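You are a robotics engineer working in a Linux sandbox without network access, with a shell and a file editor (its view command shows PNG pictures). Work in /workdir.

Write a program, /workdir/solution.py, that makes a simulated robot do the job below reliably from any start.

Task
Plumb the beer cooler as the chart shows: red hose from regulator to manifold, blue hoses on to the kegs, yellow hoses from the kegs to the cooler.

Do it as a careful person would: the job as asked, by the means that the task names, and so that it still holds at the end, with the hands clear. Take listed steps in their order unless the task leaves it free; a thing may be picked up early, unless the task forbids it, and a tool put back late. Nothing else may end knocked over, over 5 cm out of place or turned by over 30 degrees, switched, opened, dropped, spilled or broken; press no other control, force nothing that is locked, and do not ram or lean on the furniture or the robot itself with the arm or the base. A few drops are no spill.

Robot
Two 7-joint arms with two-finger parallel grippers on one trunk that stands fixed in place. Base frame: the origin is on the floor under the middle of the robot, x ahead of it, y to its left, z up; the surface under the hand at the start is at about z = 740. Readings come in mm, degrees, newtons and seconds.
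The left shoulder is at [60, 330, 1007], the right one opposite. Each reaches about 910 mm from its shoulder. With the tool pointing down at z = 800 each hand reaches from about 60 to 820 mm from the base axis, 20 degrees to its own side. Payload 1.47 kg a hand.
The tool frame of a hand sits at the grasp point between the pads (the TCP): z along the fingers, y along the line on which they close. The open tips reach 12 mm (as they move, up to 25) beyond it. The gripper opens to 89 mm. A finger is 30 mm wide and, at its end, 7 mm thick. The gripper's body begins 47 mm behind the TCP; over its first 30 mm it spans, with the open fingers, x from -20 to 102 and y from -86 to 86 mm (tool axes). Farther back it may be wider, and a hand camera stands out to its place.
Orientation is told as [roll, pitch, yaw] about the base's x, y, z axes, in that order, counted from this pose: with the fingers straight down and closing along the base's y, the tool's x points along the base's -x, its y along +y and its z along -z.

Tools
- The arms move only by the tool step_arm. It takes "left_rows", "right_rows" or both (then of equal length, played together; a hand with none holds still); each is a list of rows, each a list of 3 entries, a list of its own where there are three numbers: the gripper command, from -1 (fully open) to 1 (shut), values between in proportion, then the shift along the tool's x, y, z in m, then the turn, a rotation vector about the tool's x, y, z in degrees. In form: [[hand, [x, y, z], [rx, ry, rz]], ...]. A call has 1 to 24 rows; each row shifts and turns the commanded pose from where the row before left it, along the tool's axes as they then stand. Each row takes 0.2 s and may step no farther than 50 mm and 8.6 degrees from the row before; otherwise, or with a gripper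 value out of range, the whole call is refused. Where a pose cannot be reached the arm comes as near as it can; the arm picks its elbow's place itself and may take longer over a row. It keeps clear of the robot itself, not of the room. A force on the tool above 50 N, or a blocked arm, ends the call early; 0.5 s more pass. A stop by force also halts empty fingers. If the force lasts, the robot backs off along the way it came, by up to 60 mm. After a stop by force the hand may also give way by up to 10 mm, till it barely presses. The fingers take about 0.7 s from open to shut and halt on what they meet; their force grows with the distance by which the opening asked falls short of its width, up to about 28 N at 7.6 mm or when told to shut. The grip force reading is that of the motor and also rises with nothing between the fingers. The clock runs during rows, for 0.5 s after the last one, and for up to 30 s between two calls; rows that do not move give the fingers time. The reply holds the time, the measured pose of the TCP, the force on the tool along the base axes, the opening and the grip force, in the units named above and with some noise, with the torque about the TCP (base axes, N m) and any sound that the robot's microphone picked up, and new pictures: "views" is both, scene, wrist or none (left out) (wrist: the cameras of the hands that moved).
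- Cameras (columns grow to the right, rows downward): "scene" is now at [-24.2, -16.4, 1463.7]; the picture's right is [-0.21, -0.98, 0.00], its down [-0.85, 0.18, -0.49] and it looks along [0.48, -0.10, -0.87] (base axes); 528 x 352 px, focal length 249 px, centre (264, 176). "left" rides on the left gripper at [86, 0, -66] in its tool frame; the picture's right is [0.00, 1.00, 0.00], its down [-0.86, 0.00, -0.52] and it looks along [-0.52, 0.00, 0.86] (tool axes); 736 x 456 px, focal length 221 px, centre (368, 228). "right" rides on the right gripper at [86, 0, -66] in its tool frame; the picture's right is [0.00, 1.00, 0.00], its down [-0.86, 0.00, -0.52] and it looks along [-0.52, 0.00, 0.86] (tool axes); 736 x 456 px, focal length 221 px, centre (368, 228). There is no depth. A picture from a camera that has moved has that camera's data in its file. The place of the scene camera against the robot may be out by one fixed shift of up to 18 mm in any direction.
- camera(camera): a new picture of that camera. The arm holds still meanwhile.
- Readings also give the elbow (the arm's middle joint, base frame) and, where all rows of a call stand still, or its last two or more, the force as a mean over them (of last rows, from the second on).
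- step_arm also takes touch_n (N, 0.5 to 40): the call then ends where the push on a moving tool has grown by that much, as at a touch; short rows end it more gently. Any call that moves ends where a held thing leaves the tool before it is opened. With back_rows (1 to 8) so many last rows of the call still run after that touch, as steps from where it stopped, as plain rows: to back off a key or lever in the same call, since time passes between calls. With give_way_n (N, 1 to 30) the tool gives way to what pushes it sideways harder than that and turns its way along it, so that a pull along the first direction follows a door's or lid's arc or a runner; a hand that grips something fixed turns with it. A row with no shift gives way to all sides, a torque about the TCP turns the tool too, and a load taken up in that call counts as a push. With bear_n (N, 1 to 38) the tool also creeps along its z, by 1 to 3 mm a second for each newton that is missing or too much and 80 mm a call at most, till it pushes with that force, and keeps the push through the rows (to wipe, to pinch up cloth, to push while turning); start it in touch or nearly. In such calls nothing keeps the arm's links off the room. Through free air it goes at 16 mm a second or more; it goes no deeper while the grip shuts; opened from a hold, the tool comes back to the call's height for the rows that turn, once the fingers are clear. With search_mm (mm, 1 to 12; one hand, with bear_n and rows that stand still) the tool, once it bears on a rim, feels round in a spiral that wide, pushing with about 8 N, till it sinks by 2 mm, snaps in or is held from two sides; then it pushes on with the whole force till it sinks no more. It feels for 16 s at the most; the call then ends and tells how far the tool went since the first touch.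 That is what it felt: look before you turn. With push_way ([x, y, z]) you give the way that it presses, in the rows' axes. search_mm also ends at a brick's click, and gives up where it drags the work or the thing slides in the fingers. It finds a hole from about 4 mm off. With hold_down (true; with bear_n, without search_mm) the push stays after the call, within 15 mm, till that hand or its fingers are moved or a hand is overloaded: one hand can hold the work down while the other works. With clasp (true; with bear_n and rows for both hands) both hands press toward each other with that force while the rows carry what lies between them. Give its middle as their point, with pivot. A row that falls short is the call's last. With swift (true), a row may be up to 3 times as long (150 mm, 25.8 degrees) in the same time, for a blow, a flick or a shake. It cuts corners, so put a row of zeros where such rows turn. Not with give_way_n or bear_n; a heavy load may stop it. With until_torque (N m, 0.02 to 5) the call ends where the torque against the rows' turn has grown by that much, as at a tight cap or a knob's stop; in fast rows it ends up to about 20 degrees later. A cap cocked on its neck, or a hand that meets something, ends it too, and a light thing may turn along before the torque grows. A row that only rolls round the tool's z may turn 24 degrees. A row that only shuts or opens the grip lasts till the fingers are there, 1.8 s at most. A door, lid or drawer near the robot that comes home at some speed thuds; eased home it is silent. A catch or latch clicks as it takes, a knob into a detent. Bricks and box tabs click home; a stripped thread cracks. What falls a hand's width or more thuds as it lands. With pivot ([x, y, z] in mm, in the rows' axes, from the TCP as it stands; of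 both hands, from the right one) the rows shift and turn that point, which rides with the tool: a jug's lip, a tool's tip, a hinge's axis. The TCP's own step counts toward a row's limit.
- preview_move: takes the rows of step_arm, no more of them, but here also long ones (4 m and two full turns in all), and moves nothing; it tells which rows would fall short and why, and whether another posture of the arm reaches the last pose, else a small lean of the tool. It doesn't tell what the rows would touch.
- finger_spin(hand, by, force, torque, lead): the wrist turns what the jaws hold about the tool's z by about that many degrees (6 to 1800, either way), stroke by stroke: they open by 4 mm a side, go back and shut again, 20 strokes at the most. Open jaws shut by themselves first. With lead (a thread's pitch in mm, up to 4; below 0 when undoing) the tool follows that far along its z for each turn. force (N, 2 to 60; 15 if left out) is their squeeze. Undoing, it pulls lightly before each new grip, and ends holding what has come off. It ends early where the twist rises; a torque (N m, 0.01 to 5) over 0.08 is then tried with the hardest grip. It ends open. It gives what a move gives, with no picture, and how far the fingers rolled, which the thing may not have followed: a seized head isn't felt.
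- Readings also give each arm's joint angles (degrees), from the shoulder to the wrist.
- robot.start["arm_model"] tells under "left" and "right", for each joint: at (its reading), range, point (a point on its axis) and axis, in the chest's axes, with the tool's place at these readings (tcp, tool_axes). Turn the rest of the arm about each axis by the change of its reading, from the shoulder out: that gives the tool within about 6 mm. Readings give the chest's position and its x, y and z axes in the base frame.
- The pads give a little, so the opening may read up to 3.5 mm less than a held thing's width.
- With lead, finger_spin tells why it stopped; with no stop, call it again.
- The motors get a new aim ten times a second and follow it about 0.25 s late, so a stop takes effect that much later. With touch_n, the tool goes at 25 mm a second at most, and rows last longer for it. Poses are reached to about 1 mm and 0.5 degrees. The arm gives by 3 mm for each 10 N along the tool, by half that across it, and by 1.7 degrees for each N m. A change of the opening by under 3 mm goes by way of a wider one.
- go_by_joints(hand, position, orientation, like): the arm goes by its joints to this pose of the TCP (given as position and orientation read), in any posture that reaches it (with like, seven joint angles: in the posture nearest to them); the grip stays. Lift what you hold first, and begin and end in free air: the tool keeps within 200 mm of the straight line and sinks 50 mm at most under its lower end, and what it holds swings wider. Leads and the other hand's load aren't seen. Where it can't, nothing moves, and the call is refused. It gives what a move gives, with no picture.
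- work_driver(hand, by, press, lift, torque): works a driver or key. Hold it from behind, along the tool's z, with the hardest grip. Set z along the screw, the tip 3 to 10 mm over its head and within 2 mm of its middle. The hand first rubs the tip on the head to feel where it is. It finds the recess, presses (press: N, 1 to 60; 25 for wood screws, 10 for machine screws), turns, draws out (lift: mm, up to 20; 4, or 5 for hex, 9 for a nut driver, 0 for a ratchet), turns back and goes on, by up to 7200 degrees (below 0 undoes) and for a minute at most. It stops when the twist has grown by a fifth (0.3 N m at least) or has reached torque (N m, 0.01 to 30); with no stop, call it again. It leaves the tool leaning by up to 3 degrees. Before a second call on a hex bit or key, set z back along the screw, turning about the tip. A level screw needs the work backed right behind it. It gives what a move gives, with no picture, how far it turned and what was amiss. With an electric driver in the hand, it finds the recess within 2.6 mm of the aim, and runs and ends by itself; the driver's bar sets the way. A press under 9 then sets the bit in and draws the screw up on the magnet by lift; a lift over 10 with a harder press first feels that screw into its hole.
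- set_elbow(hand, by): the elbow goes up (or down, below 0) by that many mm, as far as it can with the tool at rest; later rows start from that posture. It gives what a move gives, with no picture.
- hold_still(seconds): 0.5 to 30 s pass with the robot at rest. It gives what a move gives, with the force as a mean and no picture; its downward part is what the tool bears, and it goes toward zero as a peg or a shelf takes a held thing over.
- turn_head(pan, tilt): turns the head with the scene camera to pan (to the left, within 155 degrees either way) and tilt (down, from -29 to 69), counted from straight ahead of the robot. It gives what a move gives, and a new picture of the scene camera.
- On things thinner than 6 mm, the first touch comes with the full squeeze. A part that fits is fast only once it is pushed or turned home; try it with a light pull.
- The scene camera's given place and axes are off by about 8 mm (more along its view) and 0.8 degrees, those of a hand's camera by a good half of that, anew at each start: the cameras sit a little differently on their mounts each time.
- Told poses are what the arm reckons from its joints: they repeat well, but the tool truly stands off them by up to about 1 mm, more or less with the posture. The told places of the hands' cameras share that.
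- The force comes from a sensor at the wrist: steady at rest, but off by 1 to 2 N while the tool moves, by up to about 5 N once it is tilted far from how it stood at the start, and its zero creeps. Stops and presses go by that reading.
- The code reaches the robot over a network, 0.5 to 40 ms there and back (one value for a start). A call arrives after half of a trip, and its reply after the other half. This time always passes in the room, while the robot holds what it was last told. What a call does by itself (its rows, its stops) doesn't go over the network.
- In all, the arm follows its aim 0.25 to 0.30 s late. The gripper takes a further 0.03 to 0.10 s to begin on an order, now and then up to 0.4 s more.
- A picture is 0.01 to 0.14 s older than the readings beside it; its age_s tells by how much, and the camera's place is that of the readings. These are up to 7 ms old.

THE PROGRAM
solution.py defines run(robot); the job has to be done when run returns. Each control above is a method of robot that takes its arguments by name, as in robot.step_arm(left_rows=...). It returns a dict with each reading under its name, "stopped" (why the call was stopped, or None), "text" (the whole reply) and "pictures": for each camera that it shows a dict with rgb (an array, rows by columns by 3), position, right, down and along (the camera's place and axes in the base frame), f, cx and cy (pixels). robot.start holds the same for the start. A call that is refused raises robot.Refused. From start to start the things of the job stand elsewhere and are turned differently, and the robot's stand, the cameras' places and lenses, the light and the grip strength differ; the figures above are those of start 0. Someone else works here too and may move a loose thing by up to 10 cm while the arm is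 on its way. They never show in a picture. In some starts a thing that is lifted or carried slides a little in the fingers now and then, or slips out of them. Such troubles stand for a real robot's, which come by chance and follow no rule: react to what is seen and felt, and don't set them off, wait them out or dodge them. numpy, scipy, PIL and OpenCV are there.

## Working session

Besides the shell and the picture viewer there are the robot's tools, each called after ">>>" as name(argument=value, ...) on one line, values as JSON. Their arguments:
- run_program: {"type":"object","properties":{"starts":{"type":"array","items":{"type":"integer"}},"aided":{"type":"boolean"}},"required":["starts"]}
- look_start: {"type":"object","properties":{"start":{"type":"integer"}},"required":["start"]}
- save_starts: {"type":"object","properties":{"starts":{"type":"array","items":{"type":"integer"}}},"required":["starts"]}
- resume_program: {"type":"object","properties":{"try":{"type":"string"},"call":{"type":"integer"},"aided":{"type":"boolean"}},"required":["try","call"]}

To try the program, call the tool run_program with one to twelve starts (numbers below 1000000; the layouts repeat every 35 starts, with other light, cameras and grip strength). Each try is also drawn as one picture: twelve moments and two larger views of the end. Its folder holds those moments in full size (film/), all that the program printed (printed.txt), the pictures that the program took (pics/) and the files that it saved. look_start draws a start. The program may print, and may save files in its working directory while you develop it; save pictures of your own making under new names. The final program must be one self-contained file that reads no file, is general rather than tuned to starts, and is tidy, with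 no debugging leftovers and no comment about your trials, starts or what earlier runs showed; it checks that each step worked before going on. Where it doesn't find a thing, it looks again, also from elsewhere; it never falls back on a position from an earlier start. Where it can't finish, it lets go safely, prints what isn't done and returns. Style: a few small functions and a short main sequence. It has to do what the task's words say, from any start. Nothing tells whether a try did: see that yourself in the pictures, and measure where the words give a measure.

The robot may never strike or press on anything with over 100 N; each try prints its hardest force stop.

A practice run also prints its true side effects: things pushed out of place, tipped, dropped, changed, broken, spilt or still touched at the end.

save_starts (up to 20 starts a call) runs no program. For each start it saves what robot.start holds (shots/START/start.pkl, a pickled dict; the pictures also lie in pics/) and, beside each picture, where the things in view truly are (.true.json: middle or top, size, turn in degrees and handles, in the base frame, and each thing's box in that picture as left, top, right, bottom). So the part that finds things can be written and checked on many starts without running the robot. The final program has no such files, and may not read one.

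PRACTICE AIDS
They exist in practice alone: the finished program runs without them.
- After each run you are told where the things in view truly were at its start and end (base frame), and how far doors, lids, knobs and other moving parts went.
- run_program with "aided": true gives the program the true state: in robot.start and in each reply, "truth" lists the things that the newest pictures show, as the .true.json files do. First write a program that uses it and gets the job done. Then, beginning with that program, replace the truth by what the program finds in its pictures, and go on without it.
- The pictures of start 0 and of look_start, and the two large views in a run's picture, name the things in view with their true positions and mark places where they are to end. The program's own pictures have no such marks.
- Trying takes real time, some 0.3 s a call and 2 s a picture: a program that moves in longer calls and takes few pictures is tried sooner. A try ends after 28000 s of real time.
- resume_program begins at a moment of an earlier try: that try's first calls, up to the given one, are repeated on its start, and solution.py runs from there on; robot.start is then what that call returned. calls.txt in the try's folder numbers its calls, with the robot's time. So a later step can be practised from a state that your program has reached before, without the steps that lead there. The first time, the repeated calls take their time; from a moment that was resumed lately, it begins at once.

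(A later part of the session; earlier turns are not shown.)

```bash
cd /workdir && ls && cat p1_base.py
```

```text
cal0.py
cal004.pkl
cal1.py
dv.py
kin.py
lib0.py
lib1.py
mont.py
p1_base.py
p2_vision.py
pics
runs
shots
solution.py
start0
t_vis.py
v
wire.py
"""Plumbs the beer cooler: finds each hose with the hand cameras and pushes its plugs home.

Lengths are in mm and angles in degrees. Once the equipment has been found, all poses are in
its frame: the origin is on the table before keg 1, x points into the sockets and z up.
"""
import itertools
from collections import namedtuple

import cv2
import numpy as np
from numpy.linalg import inv, norm
from scipy.optimize import least_squares
from scipy.spatial import cKDTree
from scipy.spatial.transform import Rotation

# The chart, in an order in which no finished hose hangs before a socket that is still free.
CHART = [("red", "regulator", "manifold CO2"),
         ("blue", "manifold GAZ 2", "keg 2 GAZ"),
         ("blue", "manifold GAZ 1", "keg 1 GAZ"),
         ("yellow", "cooler 1", "keg 1 BIERE"),
         ("yellow", "cooler 2", "keg 2 BIERE")]
SOCKETS = {"regulator": (0, 350, 50), "manifold CO2": (0, 245, 50),
           "manifold GAZ 1": (0, 195, 50), "manifold GAZ 2": (0, 145, 50),
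           "keg 1 GAZ": (28, 24, 188), "keg 1 BIERE": (28, -24, 188),
           "keg 2 GAZ": (28, -146, 188), "keg 2 BIERE": (28, -194, 188),
           "cooler 1": (0, -341, 50), "cooler 2": (0, -409, 50)}
# Solids are boxes with rounded edges: low corner, high corner, radius added all round.
FIXTURES = {"regulator": ((0, 330, 30), (40, 370, 76), 0),
            "gauge": ((20, 330, 76), (36, 370, 120), 0),
            "bottle": ((70, 350, 50), (260, 350, 50), 32),
            "manifold": ((0, 122, 30), (30, 268, 76), 0),
            "manifold foot": ((4, 122, 0), (55, 268, 30), 0),
            "keg 1": ((54, 0, 0), (54, 0, 115), 64),
            "keg 2": ((54, -170, 0), (54, -170, 115), 64),
            "lug 1": ((-27, -10, 0), (-10, 10, 6), 0),
            "lug 2": ((-27, -180, 0), (-10, -160, 6), 0),
            "coupler 1": ((28, -46, 172), (72, 46, 214), 0),
            "coupler 2": ((28, -216, 172), (72, -124, 214), 0),
            "cooler block": ((0, -435, 30), (50, -315, 76), 0),
            "cooler": ((45, -465, 0), (230, -285, 225), 0),
            "chart": ((150, -180, 220), (260, 180, 480), 0)}
HOSE_LENGTH = {"red": 380, "blue": 520, "yellow": 520}
HOSE_RADIUS, BARREL_RADIUS = 3.0, 8.0
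# Places along a plug's axis, counted from the middle of its coloured barrel.
TAIL, BARREL_BACK, BARREL_FRONT, TIP = -24.5, -14.0, 14.0, 28.5
FINGERTIP = 25.0
TABLE_HEIGHT = 740.0
SAFE_HEIGHT = 275.0


# ---------------------------------------------------------------- geometry

def pose(place=(0, 0, 0), turn=(0, 0, 0)):
    """A 4 x 4 pose from a place and [roll, pitch, yaw]."""
    matrix = np.eye(4)
    matrix[:3, :3] = Rotation.from_euler("xyz", turn, degrees=True).as_matrix()
    matrix[:3, 3] = place
    return matrix


def tool(place, turn=(0, 0, 0)):
    """A tool pose; with no turn the fingers point down."""
    return pose(place, turn) @ np.diag([-1, 1, -1, 1])


def shifted(matrix, x=0, y=0, z=0):
    return pose((x, y, z)) @ matrix


def place_of(matrix):
    return matrix[:3, 3]


def apart(a, b):
    return norm(place_of(a) - place_of(b))


def transform(matrix, points):
    return np.asarray(points) @ matrix[:3, :3].T + place_of(matrix)


def unit(vectors):
    return vectors / (norm(vectors, axis=-1, keepdims=True) + 1e-9)


def bearing(vector):
    return np.degrees(np.arctan2(vector[1], vector[0]))


def wrap(angle, middle=0):
    return (angle - middle + 180) % 360 - 180 + middle


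def turn_between(a, b):
    """The rotation vector, in the axes of a, that turns a into b."""
    return Rotation.from_matrix(a[:3, :3].T @ b[:3, :3]).as_rotvec(degrees=True)


def blend(a, b, share):
    matrix = pose(place_of(a) + share * (place_of(b) - place_of(a)))
    turn = Rotation.from_rotvec(share * turn_between(a, b), degrees=True)
    matrix[:3, :3] = a[:3, :3] @ turn.as_matrix()
    return matrix


def turned(matrix, turn, about):
    """The pose turned by [roll, pitch, yaw] about a point."""
    return pose(about, turn) @ pose(-np.asarray(about)) @ matrix


def distance_to(solids, points):
    """Signed distance from each point to the nearest solid."""
    nearest = np.full(np.shape(points)[:-1], np.inf)
    for low, high, radius in solids:
        out = np.maximum(np.subtract(low, points), np.subtract(points, high))
        nearest = np.minimum(nearest, norm(out.clip(0), axis=-1) + out.max(-1).clip(None, 0) - radius)
    return nearest


def lattice(solid, count=2):
    """Points spread through a solid's box."""
    low, high, radius = solid
    spans = np.linspace(np.subtract(low, radius), np.add(high, radius), count).T
    return np.array(list(itertools.product(*spans)))


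def gripper_solids(gap):
    """The gripper in its tool frame: two fingertips, then fingers, links, body, wrist, camera."""
    half = gap / 2
    parts = [((-15, half, 6), (15, half + 7, FINGERTIP)), ((-16, half, -22), (16, half + 13, 6)),
             ((-16, half, -36), (16, half + 26, -14)), ((-16, 8, -47), (16, half + 44, -32))]
    pairs = [((x0, min(s * y0, s * y1), z0), (x1, max(s * y0, s * y1), z1), 0)
             for (x0, y0, z0), (x1, y1, z1) in parts for s in (1, -1)]
    return pairs + [((-25, -52, -110), (25, 52, -47), 0), ((-40, -44, -300), (40, 44, -110), 0),
                    ((25, -14, -110), (66, 14, -80), 0), ((66, -14, -110), (102, 14, -50), 0)]
```

```bash
cd /workdir && cat p2_vision.py && cat t_vis.py
```

```text
# ---------------------------------------------------------------- pictures

TOOL_IN_CAMERA = inv(np.array([[0, -.856, -.517, 86.4], [1, 0, 0, 0],
                               [0, -.517, .856, -66.4], [0, 0, 0, 1]]))


def tints(rgb):
    """How much each pixel has of each colour, from 0 to 1, whatever the light."""
    image = rgb.astype(np.float32)
    light = image.min(axis=2)
    r, g, b = np.moveaxis(image / np.median(image[light >= np.quantile(light, .7)], axis=0), 2, 0)
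    scale = np.maximum(np.maximum(r, g), b) + .12
    raw = {"red": r - np.maximum(1.3 * g, b), "blue": np.minimum(b - r, 2 * (b - g)),
           "yellow": np.minimum(r, 1.25 * g) - 1.1 * b - (r - 1.4 * g).clip(0),
           "orange": np.minimum(1.2 * (r - 1.3 * g), 3 * (g - b)),
           "green": np.minimum(g - r, 4 * (g - b))}
    return {name: ((value / scale - .12) / .5).clip(0, 1) for name, value in raw.items()}


class Camera:
    """A hand camera at the moment of a picture, with its mounting error taken out."""

    def __init__(self, picture, frame=np.eye(4), mount=np.eye(4)):
        told = np.eye(4)
        told[:3] = np.column_stack([picture[k] for k in ("right", "down", "along", "position")])
        self.picture, self.tool = picture, frame @ told @ TOOL_IN_CAMERA
        self.place, self.inward = place_of(frame @ told @ mount), inv(frame @ told @ mount)

    def pixel_size(self, points):
        return transform(self.inward, points)[..., 2] / self.picture["f"]

    def pixels(self, points):
        local = transform(self.inward, points)
        centre = np.array([self.picture["cx"], self.picture["cy"]]) - .5
        return local[..., :2] / local[..., 2:].clip(1) * self.picture["f"] + centre

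    def rays(self, columns, rows):
        local = [columns + .5 - self.picture["cx"], rows + .5 - self.picture["cy"],
                 np.full(len(rows), self.picture["f"])]
        return np.column_stack(local) @ self.inward[:3, :3]

    def sample(self, image, points, outside=0):
        """The image's values where the points appear in it."""
        pixels = self.pixels(points).clip(-9, 9999).astype(np.float32)
        values = cv2.remap(image, pixels.reshape(-1, *pixels.shape[-2:]), None, cv2.INTER_LINEAR,
                           borderValue=outside)
        return values.reshape(pixels.shape[:-1])

    def uncovered(self, solids, frame=np.eye(4)):
        """A mask that is 0 where the solids appear and 1 elsewhere."""
        mask = np.ones(self.picture["rgb"].shape[:2], np.float32)
        for low, high, radius in solids:
            ring = [radius * pose(turn=(0, 0, yaw))[:3, 0] for yaw in range(0, 360, 20)]
            points = (lattice((low, high, 0))[:, None] + ring).reshape(-1, 3)
            outline = self.pixels(transform(frame, points)).round().astype(np.int32)
            cv2.fillConvexPoly(mask, cv2.convexHull(outline), 0)
        return cv2.erode(mask, np.ones((3, 3)))


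class View(Camera):
    """A picture with, for each hose colour, where it shows and where it could be told."""

    def __init__(self, picture, frame, mount, gap):
        super().__init__(picture, frame, mount)
        self.tint = tints(picture["rgb"])
        free = self.uncovered(gripper_solids(gap)[:8], self.tool)
        free[int(self.pixels(transform(self.tool, (20, 0, -47)))[1]):] = 0
        alike = {"red": ["keg 2"], "blue": [], "yellow": ["keg 1", "regulator"]}
        self.known = {colour: free * self.uncovered([FIXTURES[name] for name in names])
                      for colour, names in alike.items()}


# ---------------------------------------------------------------- finding the equipment

def dark_spots(rgb):
    """High near small round dark spots, such as the sockets."""
    grey, best = np.log(rgb.max(axis=2).astype(np.float32) + 15), 0
    for size in (1.5, 2.5, 4):
        smooth = cv2.GaussianBlur(grey, (0, 0), size)
        xx, yy, xy = (cv2.Sobel(smooth, -1, *d) * size ** 2 / 4 for d in ((2, 0), (0, 2), (1, 1)))
        best = np.maximum(best, (xx + yy) / 2 - np.hypot((xx - yy) / 2, xy))
    return cv2.GaussianBlur(cv2.dilate((5 * best).clip(0, 1), np.ones((7, 7))), (0, 0), 2)


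def rough_rig(pictures):
    """The equipment's [x, y, z, yaw] in the base frame, or None if it is not in the pictures."""
    marks = {"spots": list(SOCKETS.values()),
             "yellow": [(12, y, z) for y in (-42, 42) for z in (60, 90)] + [(10, 350, 76)],
             "orange": [(12, y, z) for y in (-212, -128) for z in (60, 90)],
             "green": [(50, y, z) for y in (-450, -300) for z in (110, 190)]}
    places = np.stack(np.meshgrid(np.arange(350., 800, 4), np.arange(-300., 300, 4)), -1)
    places = np.insert(places, 2, TABLE_HEIGHT, axis=2).reshape(-1, 1, 3)
    seen = [(Camera(p), dict(tints(p["rgb"]), spots=dark_spots(p["rgb"]))) for p in pictures]
    best, rig = 1.2, None
    for yaw in np.arange(-12, 12.1, 1.5):
        score = sum(camera.sample(maps[name], places + transform(pose(turn=(0, 0, yaw)), points)).mean(1)
                    for camera, maps in seen for name, points in marks.items()) / len(seen)
        if score.max() > best:
            best, rig = score.max(), np.append(places[score.argmax(), 0], yaw)
    return rig


def find_hole(camera, socket, reach):
    """The pixel of the hole within reach mm of where the socket is expected, or None."""
    def face(half):
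        z, y = np.mgrid[-3 * half:3 * half + 1, -3 * half:3 * half + 1] / 3
        return np.stack([0 * y, y, z], -1)
    disc = cv2.GaussianBlur((norm(face(8), axis=-1) > 3.6).astype(np.float32), (0, 0), 2.5)
    patch = camera.sample(camera.picture["rgb"].mean(2, np.float32), face(reach + 8) + socket)
    match = cv2.matchTemplate(patch, disc, cv2.TM_CCOEFF_NORMED)
    if patch.std() < 2 or match[2:-2, 2:-2].max() < max(.8, match.max()):
        return None
    peak = (match - match.max() + .03).clip(0)
    return camera.pixels(socket + np.tensordot(peak, face(reach)) / peak.sum())


def fit_rig(shots, rig):
    """Fits the equipment's place and both camera mounts to the holes in (hand index, picture).

    Returns the base's pose in the equipment's frame and the mounts, or None if the fit is poor.
    """
    def unpack(v):
        return inv(pose(v[:3], (0, 0, v[3]))), [pose(m[:3], m[3:]) for m in v[4:].reshape(2, 6)]

    def cameras(v):
        frame, mounts = unpack(v)
        return [Camera(picture, frame, mounts[hand]) for hand, picture in shots]

    def errors(v):
        expected = [camera.pixels(sockets) for camera in cameras(v)]
        return np.concatenate([expected[i][j] - pixel for i, j, pixel in holes] + [.3 * (v - start) / spread])

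    sockets = np.array(list(SOCKETS.values()), float)
    values = start = np.append(rig, np.zeros(12))
    spread = np.array([20, 20, .5, 3] + 2 * [6, 6, 6, .5, .5, .5])
    for reach in (18, 10, 5):
        holes = [(i, j, pixel) for i, camera in enumerate(cameras(values))
                 for j, socket in enumerate(sockets)
                 if (pixel := find_hole(camera, socket, reach)) is not None]
        values = least_squares(errors, values, loss="soft_l1", f_scale=.5).x
    misses = norm(errors(values)[:2 * len(holes)].reshape(-1, 2), axis=1)
    good = [(shots[i][0], j) for (i, j, _), miss in zip(holes, misses) if miss < 1]
    enough = all(sum(hand == side for hand, _ in good) >= 15 for side in (0, 1))
    return unpack(values) if enough and len({j for _, j in good}) == len(sockets) else None


# ---------------------------------------------------------------- finding hoses and plugs

def hose_cloud(views, colour):
    """Points [x, y, z, radius] along the middle of all that has this colour in the views."""
    widths = []
    for view in views:
        mask = (view.tint[colour] > .5).astype(np.uint8)
        mask = cv2.morphologyEx(mask, cv2.MORPH_CLOSE, np.ones((2, 2)), anchor=(0, 0), iterations=0)
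        widths.append(cv2.distanceTransform(mask, cv2.DIST_L2, 5))
    heights, found = np.arange(3., 215, 2), []
    for view, width in zip(views, widths):
        ridge = (width > 1) & (width > cv2.dilate(width, np.ones((3, 3))) - .3)
        rows, columns = np.nonzero(ridge * view.known[colour])
        _, spaced = np.unique(rows // 3 * 999 + columns // 3, return_index=True)
        rays = view.rays(columns[spaced], rows[spaced])
        rays = rays[unit(rays)[:, 2] < -.3]
        if not len(rays):
            continue
        points = view.place + rays[:, None] * ((heights - view.place[2]) / rays[:, 2:])[..., None]
        radii = np.array([v.sample(w, points) * v.pixel_size(points) for v, w in zip(views, widths)])
        known = np.array([v.sample(v.known[colour], points) > .9 for v in views])
        agreed = np.where(known, (radii / radii[views.index(view)].clip(2)).clip(0, 1), .7)
        score = (agreed.mean(0) + agreed.min(0)) / 2 - .1 * (heights / 20).clip(0, 1)
        score[(known.sum(0) < 2) | (points[..., 0] > 120)] = 0
        best = np.arange(len(rays)), score.argmax(1)
        radius = np.where(known, radii, BARREL_RADIUS).min(0).clip(HOSE_RADIUS, BARREL_RADIUS)
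        found.append(np.column_stack([points[best], radius[best]])[score[best] > .5])
    cloud = np.vstack(found + [np.empty((0, 4))])
    cloud = cloud[distance_to(FIXTURES.values(), cloud[:, :3]) > 2]
    return cloud[cKDTree(cloud[:, :3]).query_ball_point(cloud[:, :3], 6, return_length=True) >= 3]


def plug_errors(view, colour, plugs):
    """How the picture differs from drawings of plugs at these poses, and where it can tell."""
    along, across = (grid.ravel() for grid in np.mgrid[-40:33:1.5, -12:12.1:1.5])
    centre, axis = plugs[:, None, :3, 3], plugs[:, None, :3, 0]
    side = np.cross(axis, view.place - centre)
    slant = (((view.place - centre) * axis).sum(-1) - along) / norm(side, axis=-1).clip(1)
    blur = 1 + 2 * view.pixel_size(centre).clip(0)

    def cover(back, front, radius):
        bulge = abs(slant) * np.sqrt((radius ** 2 - across ** 2).clip(0))
        ends = (np.minimum(along - back, front - along) + bulge) / np.hypot(1, slant)
        return (ends / blur + .5).clip(0, 1) * ((radius - abs(across)) / blur + .5).clip(0, 1)

    hose, collar = cover(-99, TAIL, HOSE_RADIUS), cover(TAIL, BARREL_BACK, 5)
    barrel, pin = cover(BARREL_BACK, BARREL_FRONT, BARREL_RADIUS), cover(BARREL_FRONT, TIP, 3)
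    from_front = (barrel + (1 - barrel) * hose * (1 - collar)) * (1 - pin)
    from_behind = hose + (1 - hose) * barrel * (1 - collar)
    points = centre + along[:, None] * axis + across[:, None] * unit(side)
    known = view.sample(view.known[colour], points)
    weight = .5 + .5 * np.maximum(np.maximum(barrel, collar), pin)
    drawing = np.where(slant > 0, from_front, from_behind)
    return known * weight * (drawing - view.sample(view.tint[colour], points)), known


def misfit(views, colour, plugs):
    """For each pose, near 0 if the views show a plug there and about 1 if they show nothing."""
    errors, known = zip(*(plug_errors(view, colour, np.array(plugs)) for view in views))
    return (3 * np.square(errors).mean(2).sum(0) + .05) / (np.mean(known, 2).sum(0) + .05)


def fit_plug(views, colour, guess, spread=(20, 20, 20, 20, 60)):
    """The plug pose that matches the views, near the guess by [x, y, z, pitch, yaw] of spread."""
    def moved(v):
        return guess @ pose(v[:3], (0, *v[3:]))

    def errors(values):
        plugs = np.array([moved(v) for v in values])
        return np.hstack([plug_errors(view, colour, plugs)[0] for view in views] + [values / spread])

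    values, steps = np.zeros(5), np.diag([.3, .3, .3, 1, 1])
    for _ in range(15):
        now, *others = errors(np.vstack([values, values + steps, values - steps]))
        slopes = np.subtract(others[:5], others[5:]).T / (2 * steps.diagonal())
        change = np.linalg.lstsq(slopes, -now, rcond=None)[0]
        values += change
        if norm(change) < .05:
            break
    return moved(values)


def upright(place, axis):
    """The pose without roll whose x lies along the axis."""
    return pose(place, (0, -np.degrees(np.arcsin(unit(axis)[2])), bearing(axis)))


def home_pose(socket):
    return pose(np.subtract(SOCKETS[socket], (BARREL_FRONT, 0, 0)))


def find_plugs(views, colour, cloud):
    """The poses of the plugs of this colour, the clearest first."""
    turns = [pose(turn=(0, pitch, yaw)) for pitch in (0, -30, 30, 60) for yaw in range(0, 360, 20)]
    seeds, fits = [], []
    for point in sorted(cloud[cloud[:, 3] > 5.3], key=lambda point: -point[3]):
        if len(seeds) < 24 and all(norm(point[:3] - seed) > 8 for seed in seeds):
            seeds.append(point[:3])
    for seed in seeds:
        guesses = [shifted(turn, *seed) for turn in turns]
        guess = guesses[misfit(views, colour, guesses).argmin()]
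        fits.append(fit_plug(views, colour, guess))
        fits.append(fit_plug(views, colour, fits[-1] @ pose(turn=(0, 0, 180))))
    plugs, core = [], [(x, 0, 0) for x in (-18, -9, 0, 9, 18)]
    for error, plug in sorted(((misfit(views, colour, [f])[0], f) for f in fits), key=lambda f: f[0]):
        if error < .2 and all(cKDTree(transform(other, core)).query(transform(plug, core))[0].min() > 9
                              for other in plugs):
            plugs.append(upright(place_of(plug), plug[:3, 0]))
    return plugs[:2 * sum(line[0] == colour for line in CHART)]


def trace_hose(views, colour, plug, others):
    """Follows the hose from a plug by beam search.

    Returns the best path as far as it is clear, and for each other plug the cost and the path
    of the best way of the right length to it.
    """
    step, length, random = 6, HOSE_LENGTH[colour], np.random.default_rng(0)
    maps = [np.where(view.known[colour], cv2.GaussianBlur(view.tint[colour], (0, 0), 1), .7)
            .astype(np.float32) for view in views]
    paths = transform(plug, [[(TAIL + step, 0, 0), (TAIL, 0, 0)]])
    costs, clear, ways = np.zeros(1), paths[0], [(np.inf, None)] * len(others)
    for count in range(1, int(1.1 * length / step)):
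        heading = unit(paths[:, -1] - paths[:, -2])[:, None]
        options = unit(heading + random.normal(size=(len(paths), 24, 3)) * np.linspace(0, .4, 24)[:, None])
        points = paths[:, -1:] + step * options
        gaps = 1 - np.mean([view.sample(m, points, .7) for view, m in zip(views, maps)], 0)
        total = (costs[:, None] + gaps + np.square(options - heading).sum(-1)
                 + .1 * (HOSE_RADIUS - points[..., 2]).clip(0, 3)).ravel()
        order, points = total.argsort(), points.reshape(-1, 3)
        _, first = np.unique((points[order] // 2.5) @ (1, 1e3, 1e6), return_index=True)
        keep = order[np.sort(first)[:500]]
        paths, costs = np.concatenate([paths[keep // 24], points[keep, None]], 1), total[keep]
        if costs[0] < 2 + .3 * count and gaps.ravel()[keep[0]] < .25:
            clear = paths[0]
        for i, other in enumerate(others):
            miss = norm(paths[:, -2:] - transform(other, [(TAIL - step, 0, 0), (TAIL, 0, 0)]), axis=-1)
            arrival = (costs / count * length / step + (miss.max(1) - 4).clip(0)
                       + ((count * step - length) / 8) ** 2)
            if arrival.min() < ways[i][0]:
                ways[i] = arrival.min(), paths[arrival.argmin()]
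    return clear, ways
import sys,time,pickle,json
exec(open('p1_base.py').read()+open('p2_vision.py').read())
np.set_printoptions(precision=2,suppress=True,linewidth=170)
for s in [0,4,9,12,18,19,25,28]:
    log=pickle.load(open(f'runs/004_start{s}/log.pkl','rb'))
    pics=[r['pictures'][r['side']] for r in log]
    t=time.time(); rig=rough_rig([pics[0],pics[9]]); t1=time.time()
    r=fit_rig([(i//9,pics[i]) for i in range(18) if i%9 in (0,1,2,3,5,6)],rig)
    frame,mounts=r; print(s,rig,inv(frame)[:3,3],round(bearing(frame[0]),2),round(t1-t,1),round(time.time()-t1,1))
    th=json.load(open(f'shots/{s}/pics/000_scene.true.json'))['things']
    for col in HOSE_LENGTH:
        k=9*(col=='yellow'); t=time.time()
        views=[View(pics[k+i],frame,mounts[k//9],0) for i in (0,5,8,1)]
        cloud=hose_cloud(views,col); t1=time.time(); plugs=find_plugs(views,col,cloud); t2=time.time()
        T=transform(frame,[t['centre'] for t in th if t['name']==col+' hose plug'])
        print(' ',col,len(cloud),(cloud[:,2]>25).sum(),'t',round(t1-t,1),round(t2-t1,1),'mis',misfit(views,col,plugs) if plugs else None,'err',np.array([norm(T-transform(p,(2,0,0)),axis=1).min() for p in plugs]))
        if plugs:
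            c,w=trace_hose(views,col,plugs[0],plugs[1:]); print('     ',len(c)*6,[(round(a,1),len(b)*6-12) for a,b in w],round(time.time()-t2,1))
```

```bash
cd /workdir && cat lib1.py; cat dv.py; cat mont.py; cat kin.py; ls runs; cat solution.py | tail -80
```

```text
import numpy as np, cv2, pickle, time
from scipy.spatial.transform import Rotation as Rot
R0=np.diag([-1.,1.,-1.])
def rpy(r,p,y): return Rot.from_euler('xyz',[r,p,y],degrees=True).as_matrix()@R0
LOG=open('log.txt','w')
def log(*a): print(*a,file=LOG,flush=True)
class Arm:
    def __init__(s,robot,side):
        s.robot=robot; s.side=side; s.grip=-1.; s.take(robot.start); s.sync()
    def take(s,r):
        s.r=r; s.p=np.array(r[s.side+'_position'],float); s.R=rpy(*r[s.side+'_orientation'])
        s.gap=r[s.side+'_finger_gap']; s.force=np.array(r[s.side+'_wrist_force'])
    def sync(s): s.cp,s.cR=s.p.copy(),s.R.copy()
    def rows(s,p,R,mm=45,deg=8):
        p=np.array(p,float); rv=Rot.from_matrix(s.cR.T@R).as_rotvec()
        n=int(max(1,np.ceil(np.linalg.norm(p-s.cp)/mm),np.ceil(np.degrees(np.linalg.norm(rv))/deg)))
        d=(p-s.cp)/n; dR=Rot.from_rotvec(rv/n).as_matrix(); out=[]; Rc=s.cR
        for i in range(n):
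            out.append([s.grip,(Rc.T@d/1000).tolist(),np.degrees(rv/n).tolist()]); Rc=Rc@dR
        s.cp,s.cR=p,R
        return out
    def play(s,rows,**k):
        for i in range(0,len(rows),24):
            r=s.robot.step_arm(**{s.side+'_rows':rows[i:i+24]},**k); s.take(r)
            if r['stopped']: log('STOP',r['stopped']); s.sync(); break
        return r
    def go(s,p,R=None,mm=45,deg=8,**k):
        R=s.cR if R is None else R
        r=s.play(s.rows(p,R,mm,deg),**k)
        log(s.side,'go',np.round(p,1),'->',s.p,r[s.side+'_orientation'],'F',s.force,'gap',s.gap,r[s.side+'_joint angles'],'t',r['time'])
        return r
    def hand(s,g,n=1):
        s.grip=g; r=s.play([[g,[0,0,0],[0,0,0]]]*n); log('hand',g,s.gap,r[s.side+'_finger_force'],s.force); return r
    def look(s):
        return s.robot.camera(camera=s.side)
    def fine(s,p,R=None,n=2,**k):
        R=s.cR if R is None else R
        s.go(p,R,**k)
        for i in range(n):
            s.sync(); s.go(p,R)
def extra(r):
    log('   ',[l for l in r['text'].split('\n') if not l.startswith(('left_','right_','chest','head','time','left joints','right joints'))])
def plugs(r,col='blue'):
    log([(t['centre'],t['tilt']) for t in r['truth'] if t['name']==col+' hose plug'])
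import json, numpy as np, cv2, glob, pickle
from PIL import Image
np.set_printoptions(precision=2,suppress=True,linewidth=160)
def load(f):
    f=f.replace('.png','').replace('.json','')
    d=json.load(open(f+'.json'))
    for k in ['position','right','down','along']: d[k]=np.array(d[k])
    d['rgb']=np.array(Image.open(f+'.png').convert('RGB')); return d
def ray(c,u,v):
    d=c['along']+c['right']*(u-c['cx'])/c['f']+c['down']*(v-c['cy'])/c['f']; return d/np.linalg.norm(d)
def proj(c,P):
    d=np.asarray(P,float)-c['position']; z=d@c['along']
    return np.stack([c['cx']+c['f']*(d@c['right'])/z,c['cy']+c['f']*(d@c['down'])/z],-1)
def tri(obs):
    A=np.zeros((3,3));b=np.zeros(3)
    for c,u,v in obs:
        d=ray(c,u,v);M=np.eye(3)-np.outer(d,d);A+=M;b+=M@c['position']
    P=np.linalg.solve(A,b); return P,[np.round(proj(c,P)-[u,v],1).tolist() for c,u,v in obs]
def rect(c,o,ex,ey,w,h,s=1.):
    g=np.mgrid[0:int(h*s),0:int(w*s)]/s
    P=np.array(o)+g[1][...,None]*np.array(ex)+g[0][...,None]*np.array(ey)
    uv=proj(c,P).astype(np.float32)-0.5
    return cv2.remap(c['rgb'],uv[...,0],uv[...,1],cv2.INTER_CUBIC)
import sys
from PIL import Image, ImageDraw
def mont(files,out,cols=2,crop=None,scale=1):
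    ims=[]
    for f in files:
        im=Image.open(f).convert('RGB') if isinstance(f,str) else Image.fromarray(f)
        if crop: im=im.crop(crop)
        if scale!=1: im=im.resize((int(im.width*scale),int(im.height*scale)),Image.BICUBIC)
        if isinstance(f,str): ImageDraw.Draw(im).text((2,2),f.replace('runs/','').replace('pics/',''),fill=(255,0,255))
        ims.append(im)
    w=max(i.width for i in ims);h=max(i.height for i in ims)
    W=Image.new('RGB',(w*cols,h*((len(ims)+cols-1)//cols)))
    for i,im in enumerate(ims): W.paste(im,(w*(i%cols),h*(i//cols)))
    W.save(out)
if __name__=='__main__':
    import argparse
    a=argparse.ArgumentParser(); a.add_argument('f',nargs='+'); a.add_argument('-o',default='v/m.png'); a.add_argument('-c',type=int,default=2); a.add_argument('-s',type=float,default=1); a.add_argument('-b')
    a=a.parse_args(); mont(a.f,a.o,a.c,tuple(map(int,a.b.split(','))) if a.b else None,a.s)
from dv import *
from lib0 import rpy
from scipy.spatial.transform import Rotation as Rot
from scipy.optimize import least_squares
st=pickle.load(open('shots/0/start.pkl','rb'))
def fk(side,q):
    m=st['arm_model'][side]; R=np.eye(3); t=np.zeros(3); pts=[]; ax=[]
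    for i in range(7):
        p=np.array(m['point'][i]); a=np.array(m['axis'][i]); pts.append(R@p+t); ax.append(R@a)
        Ri=Rot.from_rotvec(a*np.radians(q[i]-m['at'][i])).as_matrix(); t=R@(p-Ri@p)+t; R=R@Ri
    o=np.array([0,0,1007])
    return R@m['tcp']+t+o,R@np.array(m['tool_axes']).T,np.array(pts)+o,np.array(ax)
def ik(side,p,R,q):
    lo,hi=np.array(st['arm_model'][side]['range']).T; q0=np.array(q,float)
    def f(q):
        P,Q,_,_=fk(side,q); return np.r_[P-p,np.degrees(Rot.from_matrix(Q@R.T).as_rotvec())*3,(q-q0)*.03]
    r=least_squares(f,np.clip(q0,lo+.1,hi-.1),bounds=(lo,hi),max_nfev=30); return r.x,np.abs(r.fun[:6]).max()
if __name__=='__main__':
  for pitch in (0,-15):
    for x in (220,350,480,580):
        row=[]
        for y in (-130,0,130,260,400):
            q,e=ik('left',[x,y,770],rpy(0,pitch,0),[70,-30,-45,135,-25,65,-135])
            for yaw in range(0,-181,-10):
                q2,e=ik('left',[x,y,770],rpy(0,pitch,yaw),q)
                if e>1 or np.abs(q2-q).max()>40: break
                q=q2
            row.append((yaw+10,fk('left',q)[2][3].round().astype(int).tolist()))
        print(pitch,x,row)
003_start0
004_start0
004_start12
004_start18
004_start19
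004_start25
004_start28
004_start4
004_start9
005_start0
006_start0
007_start0
import numpy as np, cv2, pickle, time
from scipy.spatial.transform import Rotation as Rot
R0=np.diag([-1.,1.,-1.])
def rpy(r,p,y): return Rot.from_euler('xyz',[r,p,y],degrees=True).as_matrix()@R0
LOG=open('log.txt','w')
def log(*a): print(*a,file=LOG,flush=True)
class Arm:
    def __init__(s,robot,side):
        s.robot=robot; s.side=side; s.grip=-1.; s.take(robot.start); s.sync()
    def take(s,r):
        s.r=r; s.p=np.array(r[s.side+'_position'],float); s.R=rpy(*r[s.side+'_orientation'])
        s.gap=r[s.side+'_finger_gap']; s.force=np.array(r[s.side+'_wrist_force'])
    def sync(s): s.cp,s.cR=s.p.copy(),s.R.copy()
    def rows(s,p,R,mm=45,deg=8):
        p=np.array(p,float); rv=Rot.from_matrix(s.cR.T@R).as_rotvec()
        n=int(max(1,np.ceil(np.linalg.norm(p-s.cp)/mm),np.ceil(np.degrees(np.linalg.norm(rv))/deg)))
        d=(p-s.cp)/n; dR=Rot.from_rotvec(rv/n).as_matrix(); out=[]; Rc=s.cR
        for i in range(n):
            out.append([s.grip,(Rc.T@d/1000).tolist(),np.degrees(rv/n).tolist()]); Rc=Rc@dR
        s.cp,s.cR=p,R
        return out
    def play(s,rows,**k):
        for i in range(0,len(rows),24):
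            r=s.robot.step_arm(**{s.side+'_rows':rows[i:i+24]},**k); s.take(r)
            if r['stopped']: log('STOP',r['stopped']); s.sync(); break
        return r
    def go(s,p,R=None,mm=45,deg=8,**k):
        R=s.cR if R is None else R
        r=s.play(s.rows(p,R,mm,deg),**k)
        log(s.side,'go',np.round(p,1),'->',s.p,r[s.side+'_orientation'],'F',s.force,'gap',s.gap,r[s.side+'_joint angles'],'t',r['time'])
        return r
    def hand(s,g,n=1):
        s.grip=g; r=s.play([[g,[0,0,0],[0,0,0]]]*n); log('hand',g,s.gap,r[s.side+'_finger_force'],s.force); return r
    def look(s):
        return s.robot.camera(camera=s.side)
    def fine(s,p,R=None,n=2,**k):
        R=s.cR if R is None else R
        s.go(p,R,**k)
        for i in range(n):
            s.sync(); s.go(p,R)
def extra(r):
    log('   ',[l for l in r['text'].split('\n') if not l.startswith(('left_','right_','chest','head','time','left joints','right joints'))])
def plugs(r,col='blue'):
    log([(t['centre'],t['tilt']) for t in r['truth'] if t['name']==col+' hose plug'])
def run(robot):
    L=Arm(robot,'left'); R=Arm(robot,'right')
    R.go([330,-330,1000],rpy(0,0,0))
    def pv(A,*poses):
        cp,cR=A.cp,A.cR; rows=[]
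        for p,Q in poses: rows+=A.rows(p,Q,1000,60)
        A.cp,A.cR=cp,cR
        return robot.preview_move(**{A.side+'_rows':rows})['text']
    for x in (280,260,240,220,200): log('PV',x,pv(R,([x,-330,766],rpy(0,0,-90))))
    R.go([330,-200,1000],rpy(0,0,-120));R.go([330,-200,900],rpy(0,0,90))
    for p in ([480,-241,808],[580,-241,808],[480,-340,808],[480,-509,808],[580,-459,808]):
        log('PV',p,pv(R,([330,-130,766],rpy(0,0,90)),(np.array(p)+[-100,0,40],rpy(0,0,0)),(p,rpy(0,0,0))))
    R.go([420,-241,850],rpy(0,0,0)); R.go([330,-330,1000],rpy(0,0,90))
    C=np.array([289,-11,748.]); a=np.degrees(np.arctan2(-24,3)); d=np.array([np.cos(np.radians(a)),np.sin(np.radians(a)),0])
    G=rpy(0,0,a+180); L.grip=.45
    P=C-d*6
    L.go(P+[0,0,80],G)
    L.go(P+[0,0,18.5],G,mm=10)
    L.hand(1)
    L.go(L.cp+[0,0,80],G)
    G=rpy(0,0,180); z=808.5
    L.go([420,195,z+20],G,mm=25)
    for dy,dz,pit,yaw in [(0,0,0,0),(1.5,0,0,0),(3,0,0,0),(0,1.5,0,0),(0,3,0,0),(0,-3,0,0),(3,4,0,0),(0,0,5,0),(0,0,-5,0),(0,0,0,4),(0,0,-12,0),(0,0,12,0)]:
        G=rpy(0,pit,180+yaw); log('TEST',dy,dz,pit,yaw)
        L.go(np.array([496,195+dy,790+dz])-G@[33.5,0,18.5],G,mm=15)
        r=L.play([[1,[0,0,0],[0,0,0]]]*4,bear_n=20,push_way=(G.T@[1,0,0]).tolist(),search_mm=5)
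        log('RES',L.p,r['left_orientation'],L.force,r['time'],{k:v for k,v in r.items() if k.startswith(('heard','the '))})
        log('RES',[(t['centre'],t['tilt']) for t in L.look()['truth'] if t['name']=='blue hose plug' and t['centre'][2]>770])
        r=L.go(L.cp-[35,0,0],mm=5); log('RES',r.get('heard'))
    L.go([400,100,1100],rpy(0,-20,0),mm=25); L.look();L.go([400,250,1000],rpy(0,-20,0),mm=25); L.look()
```

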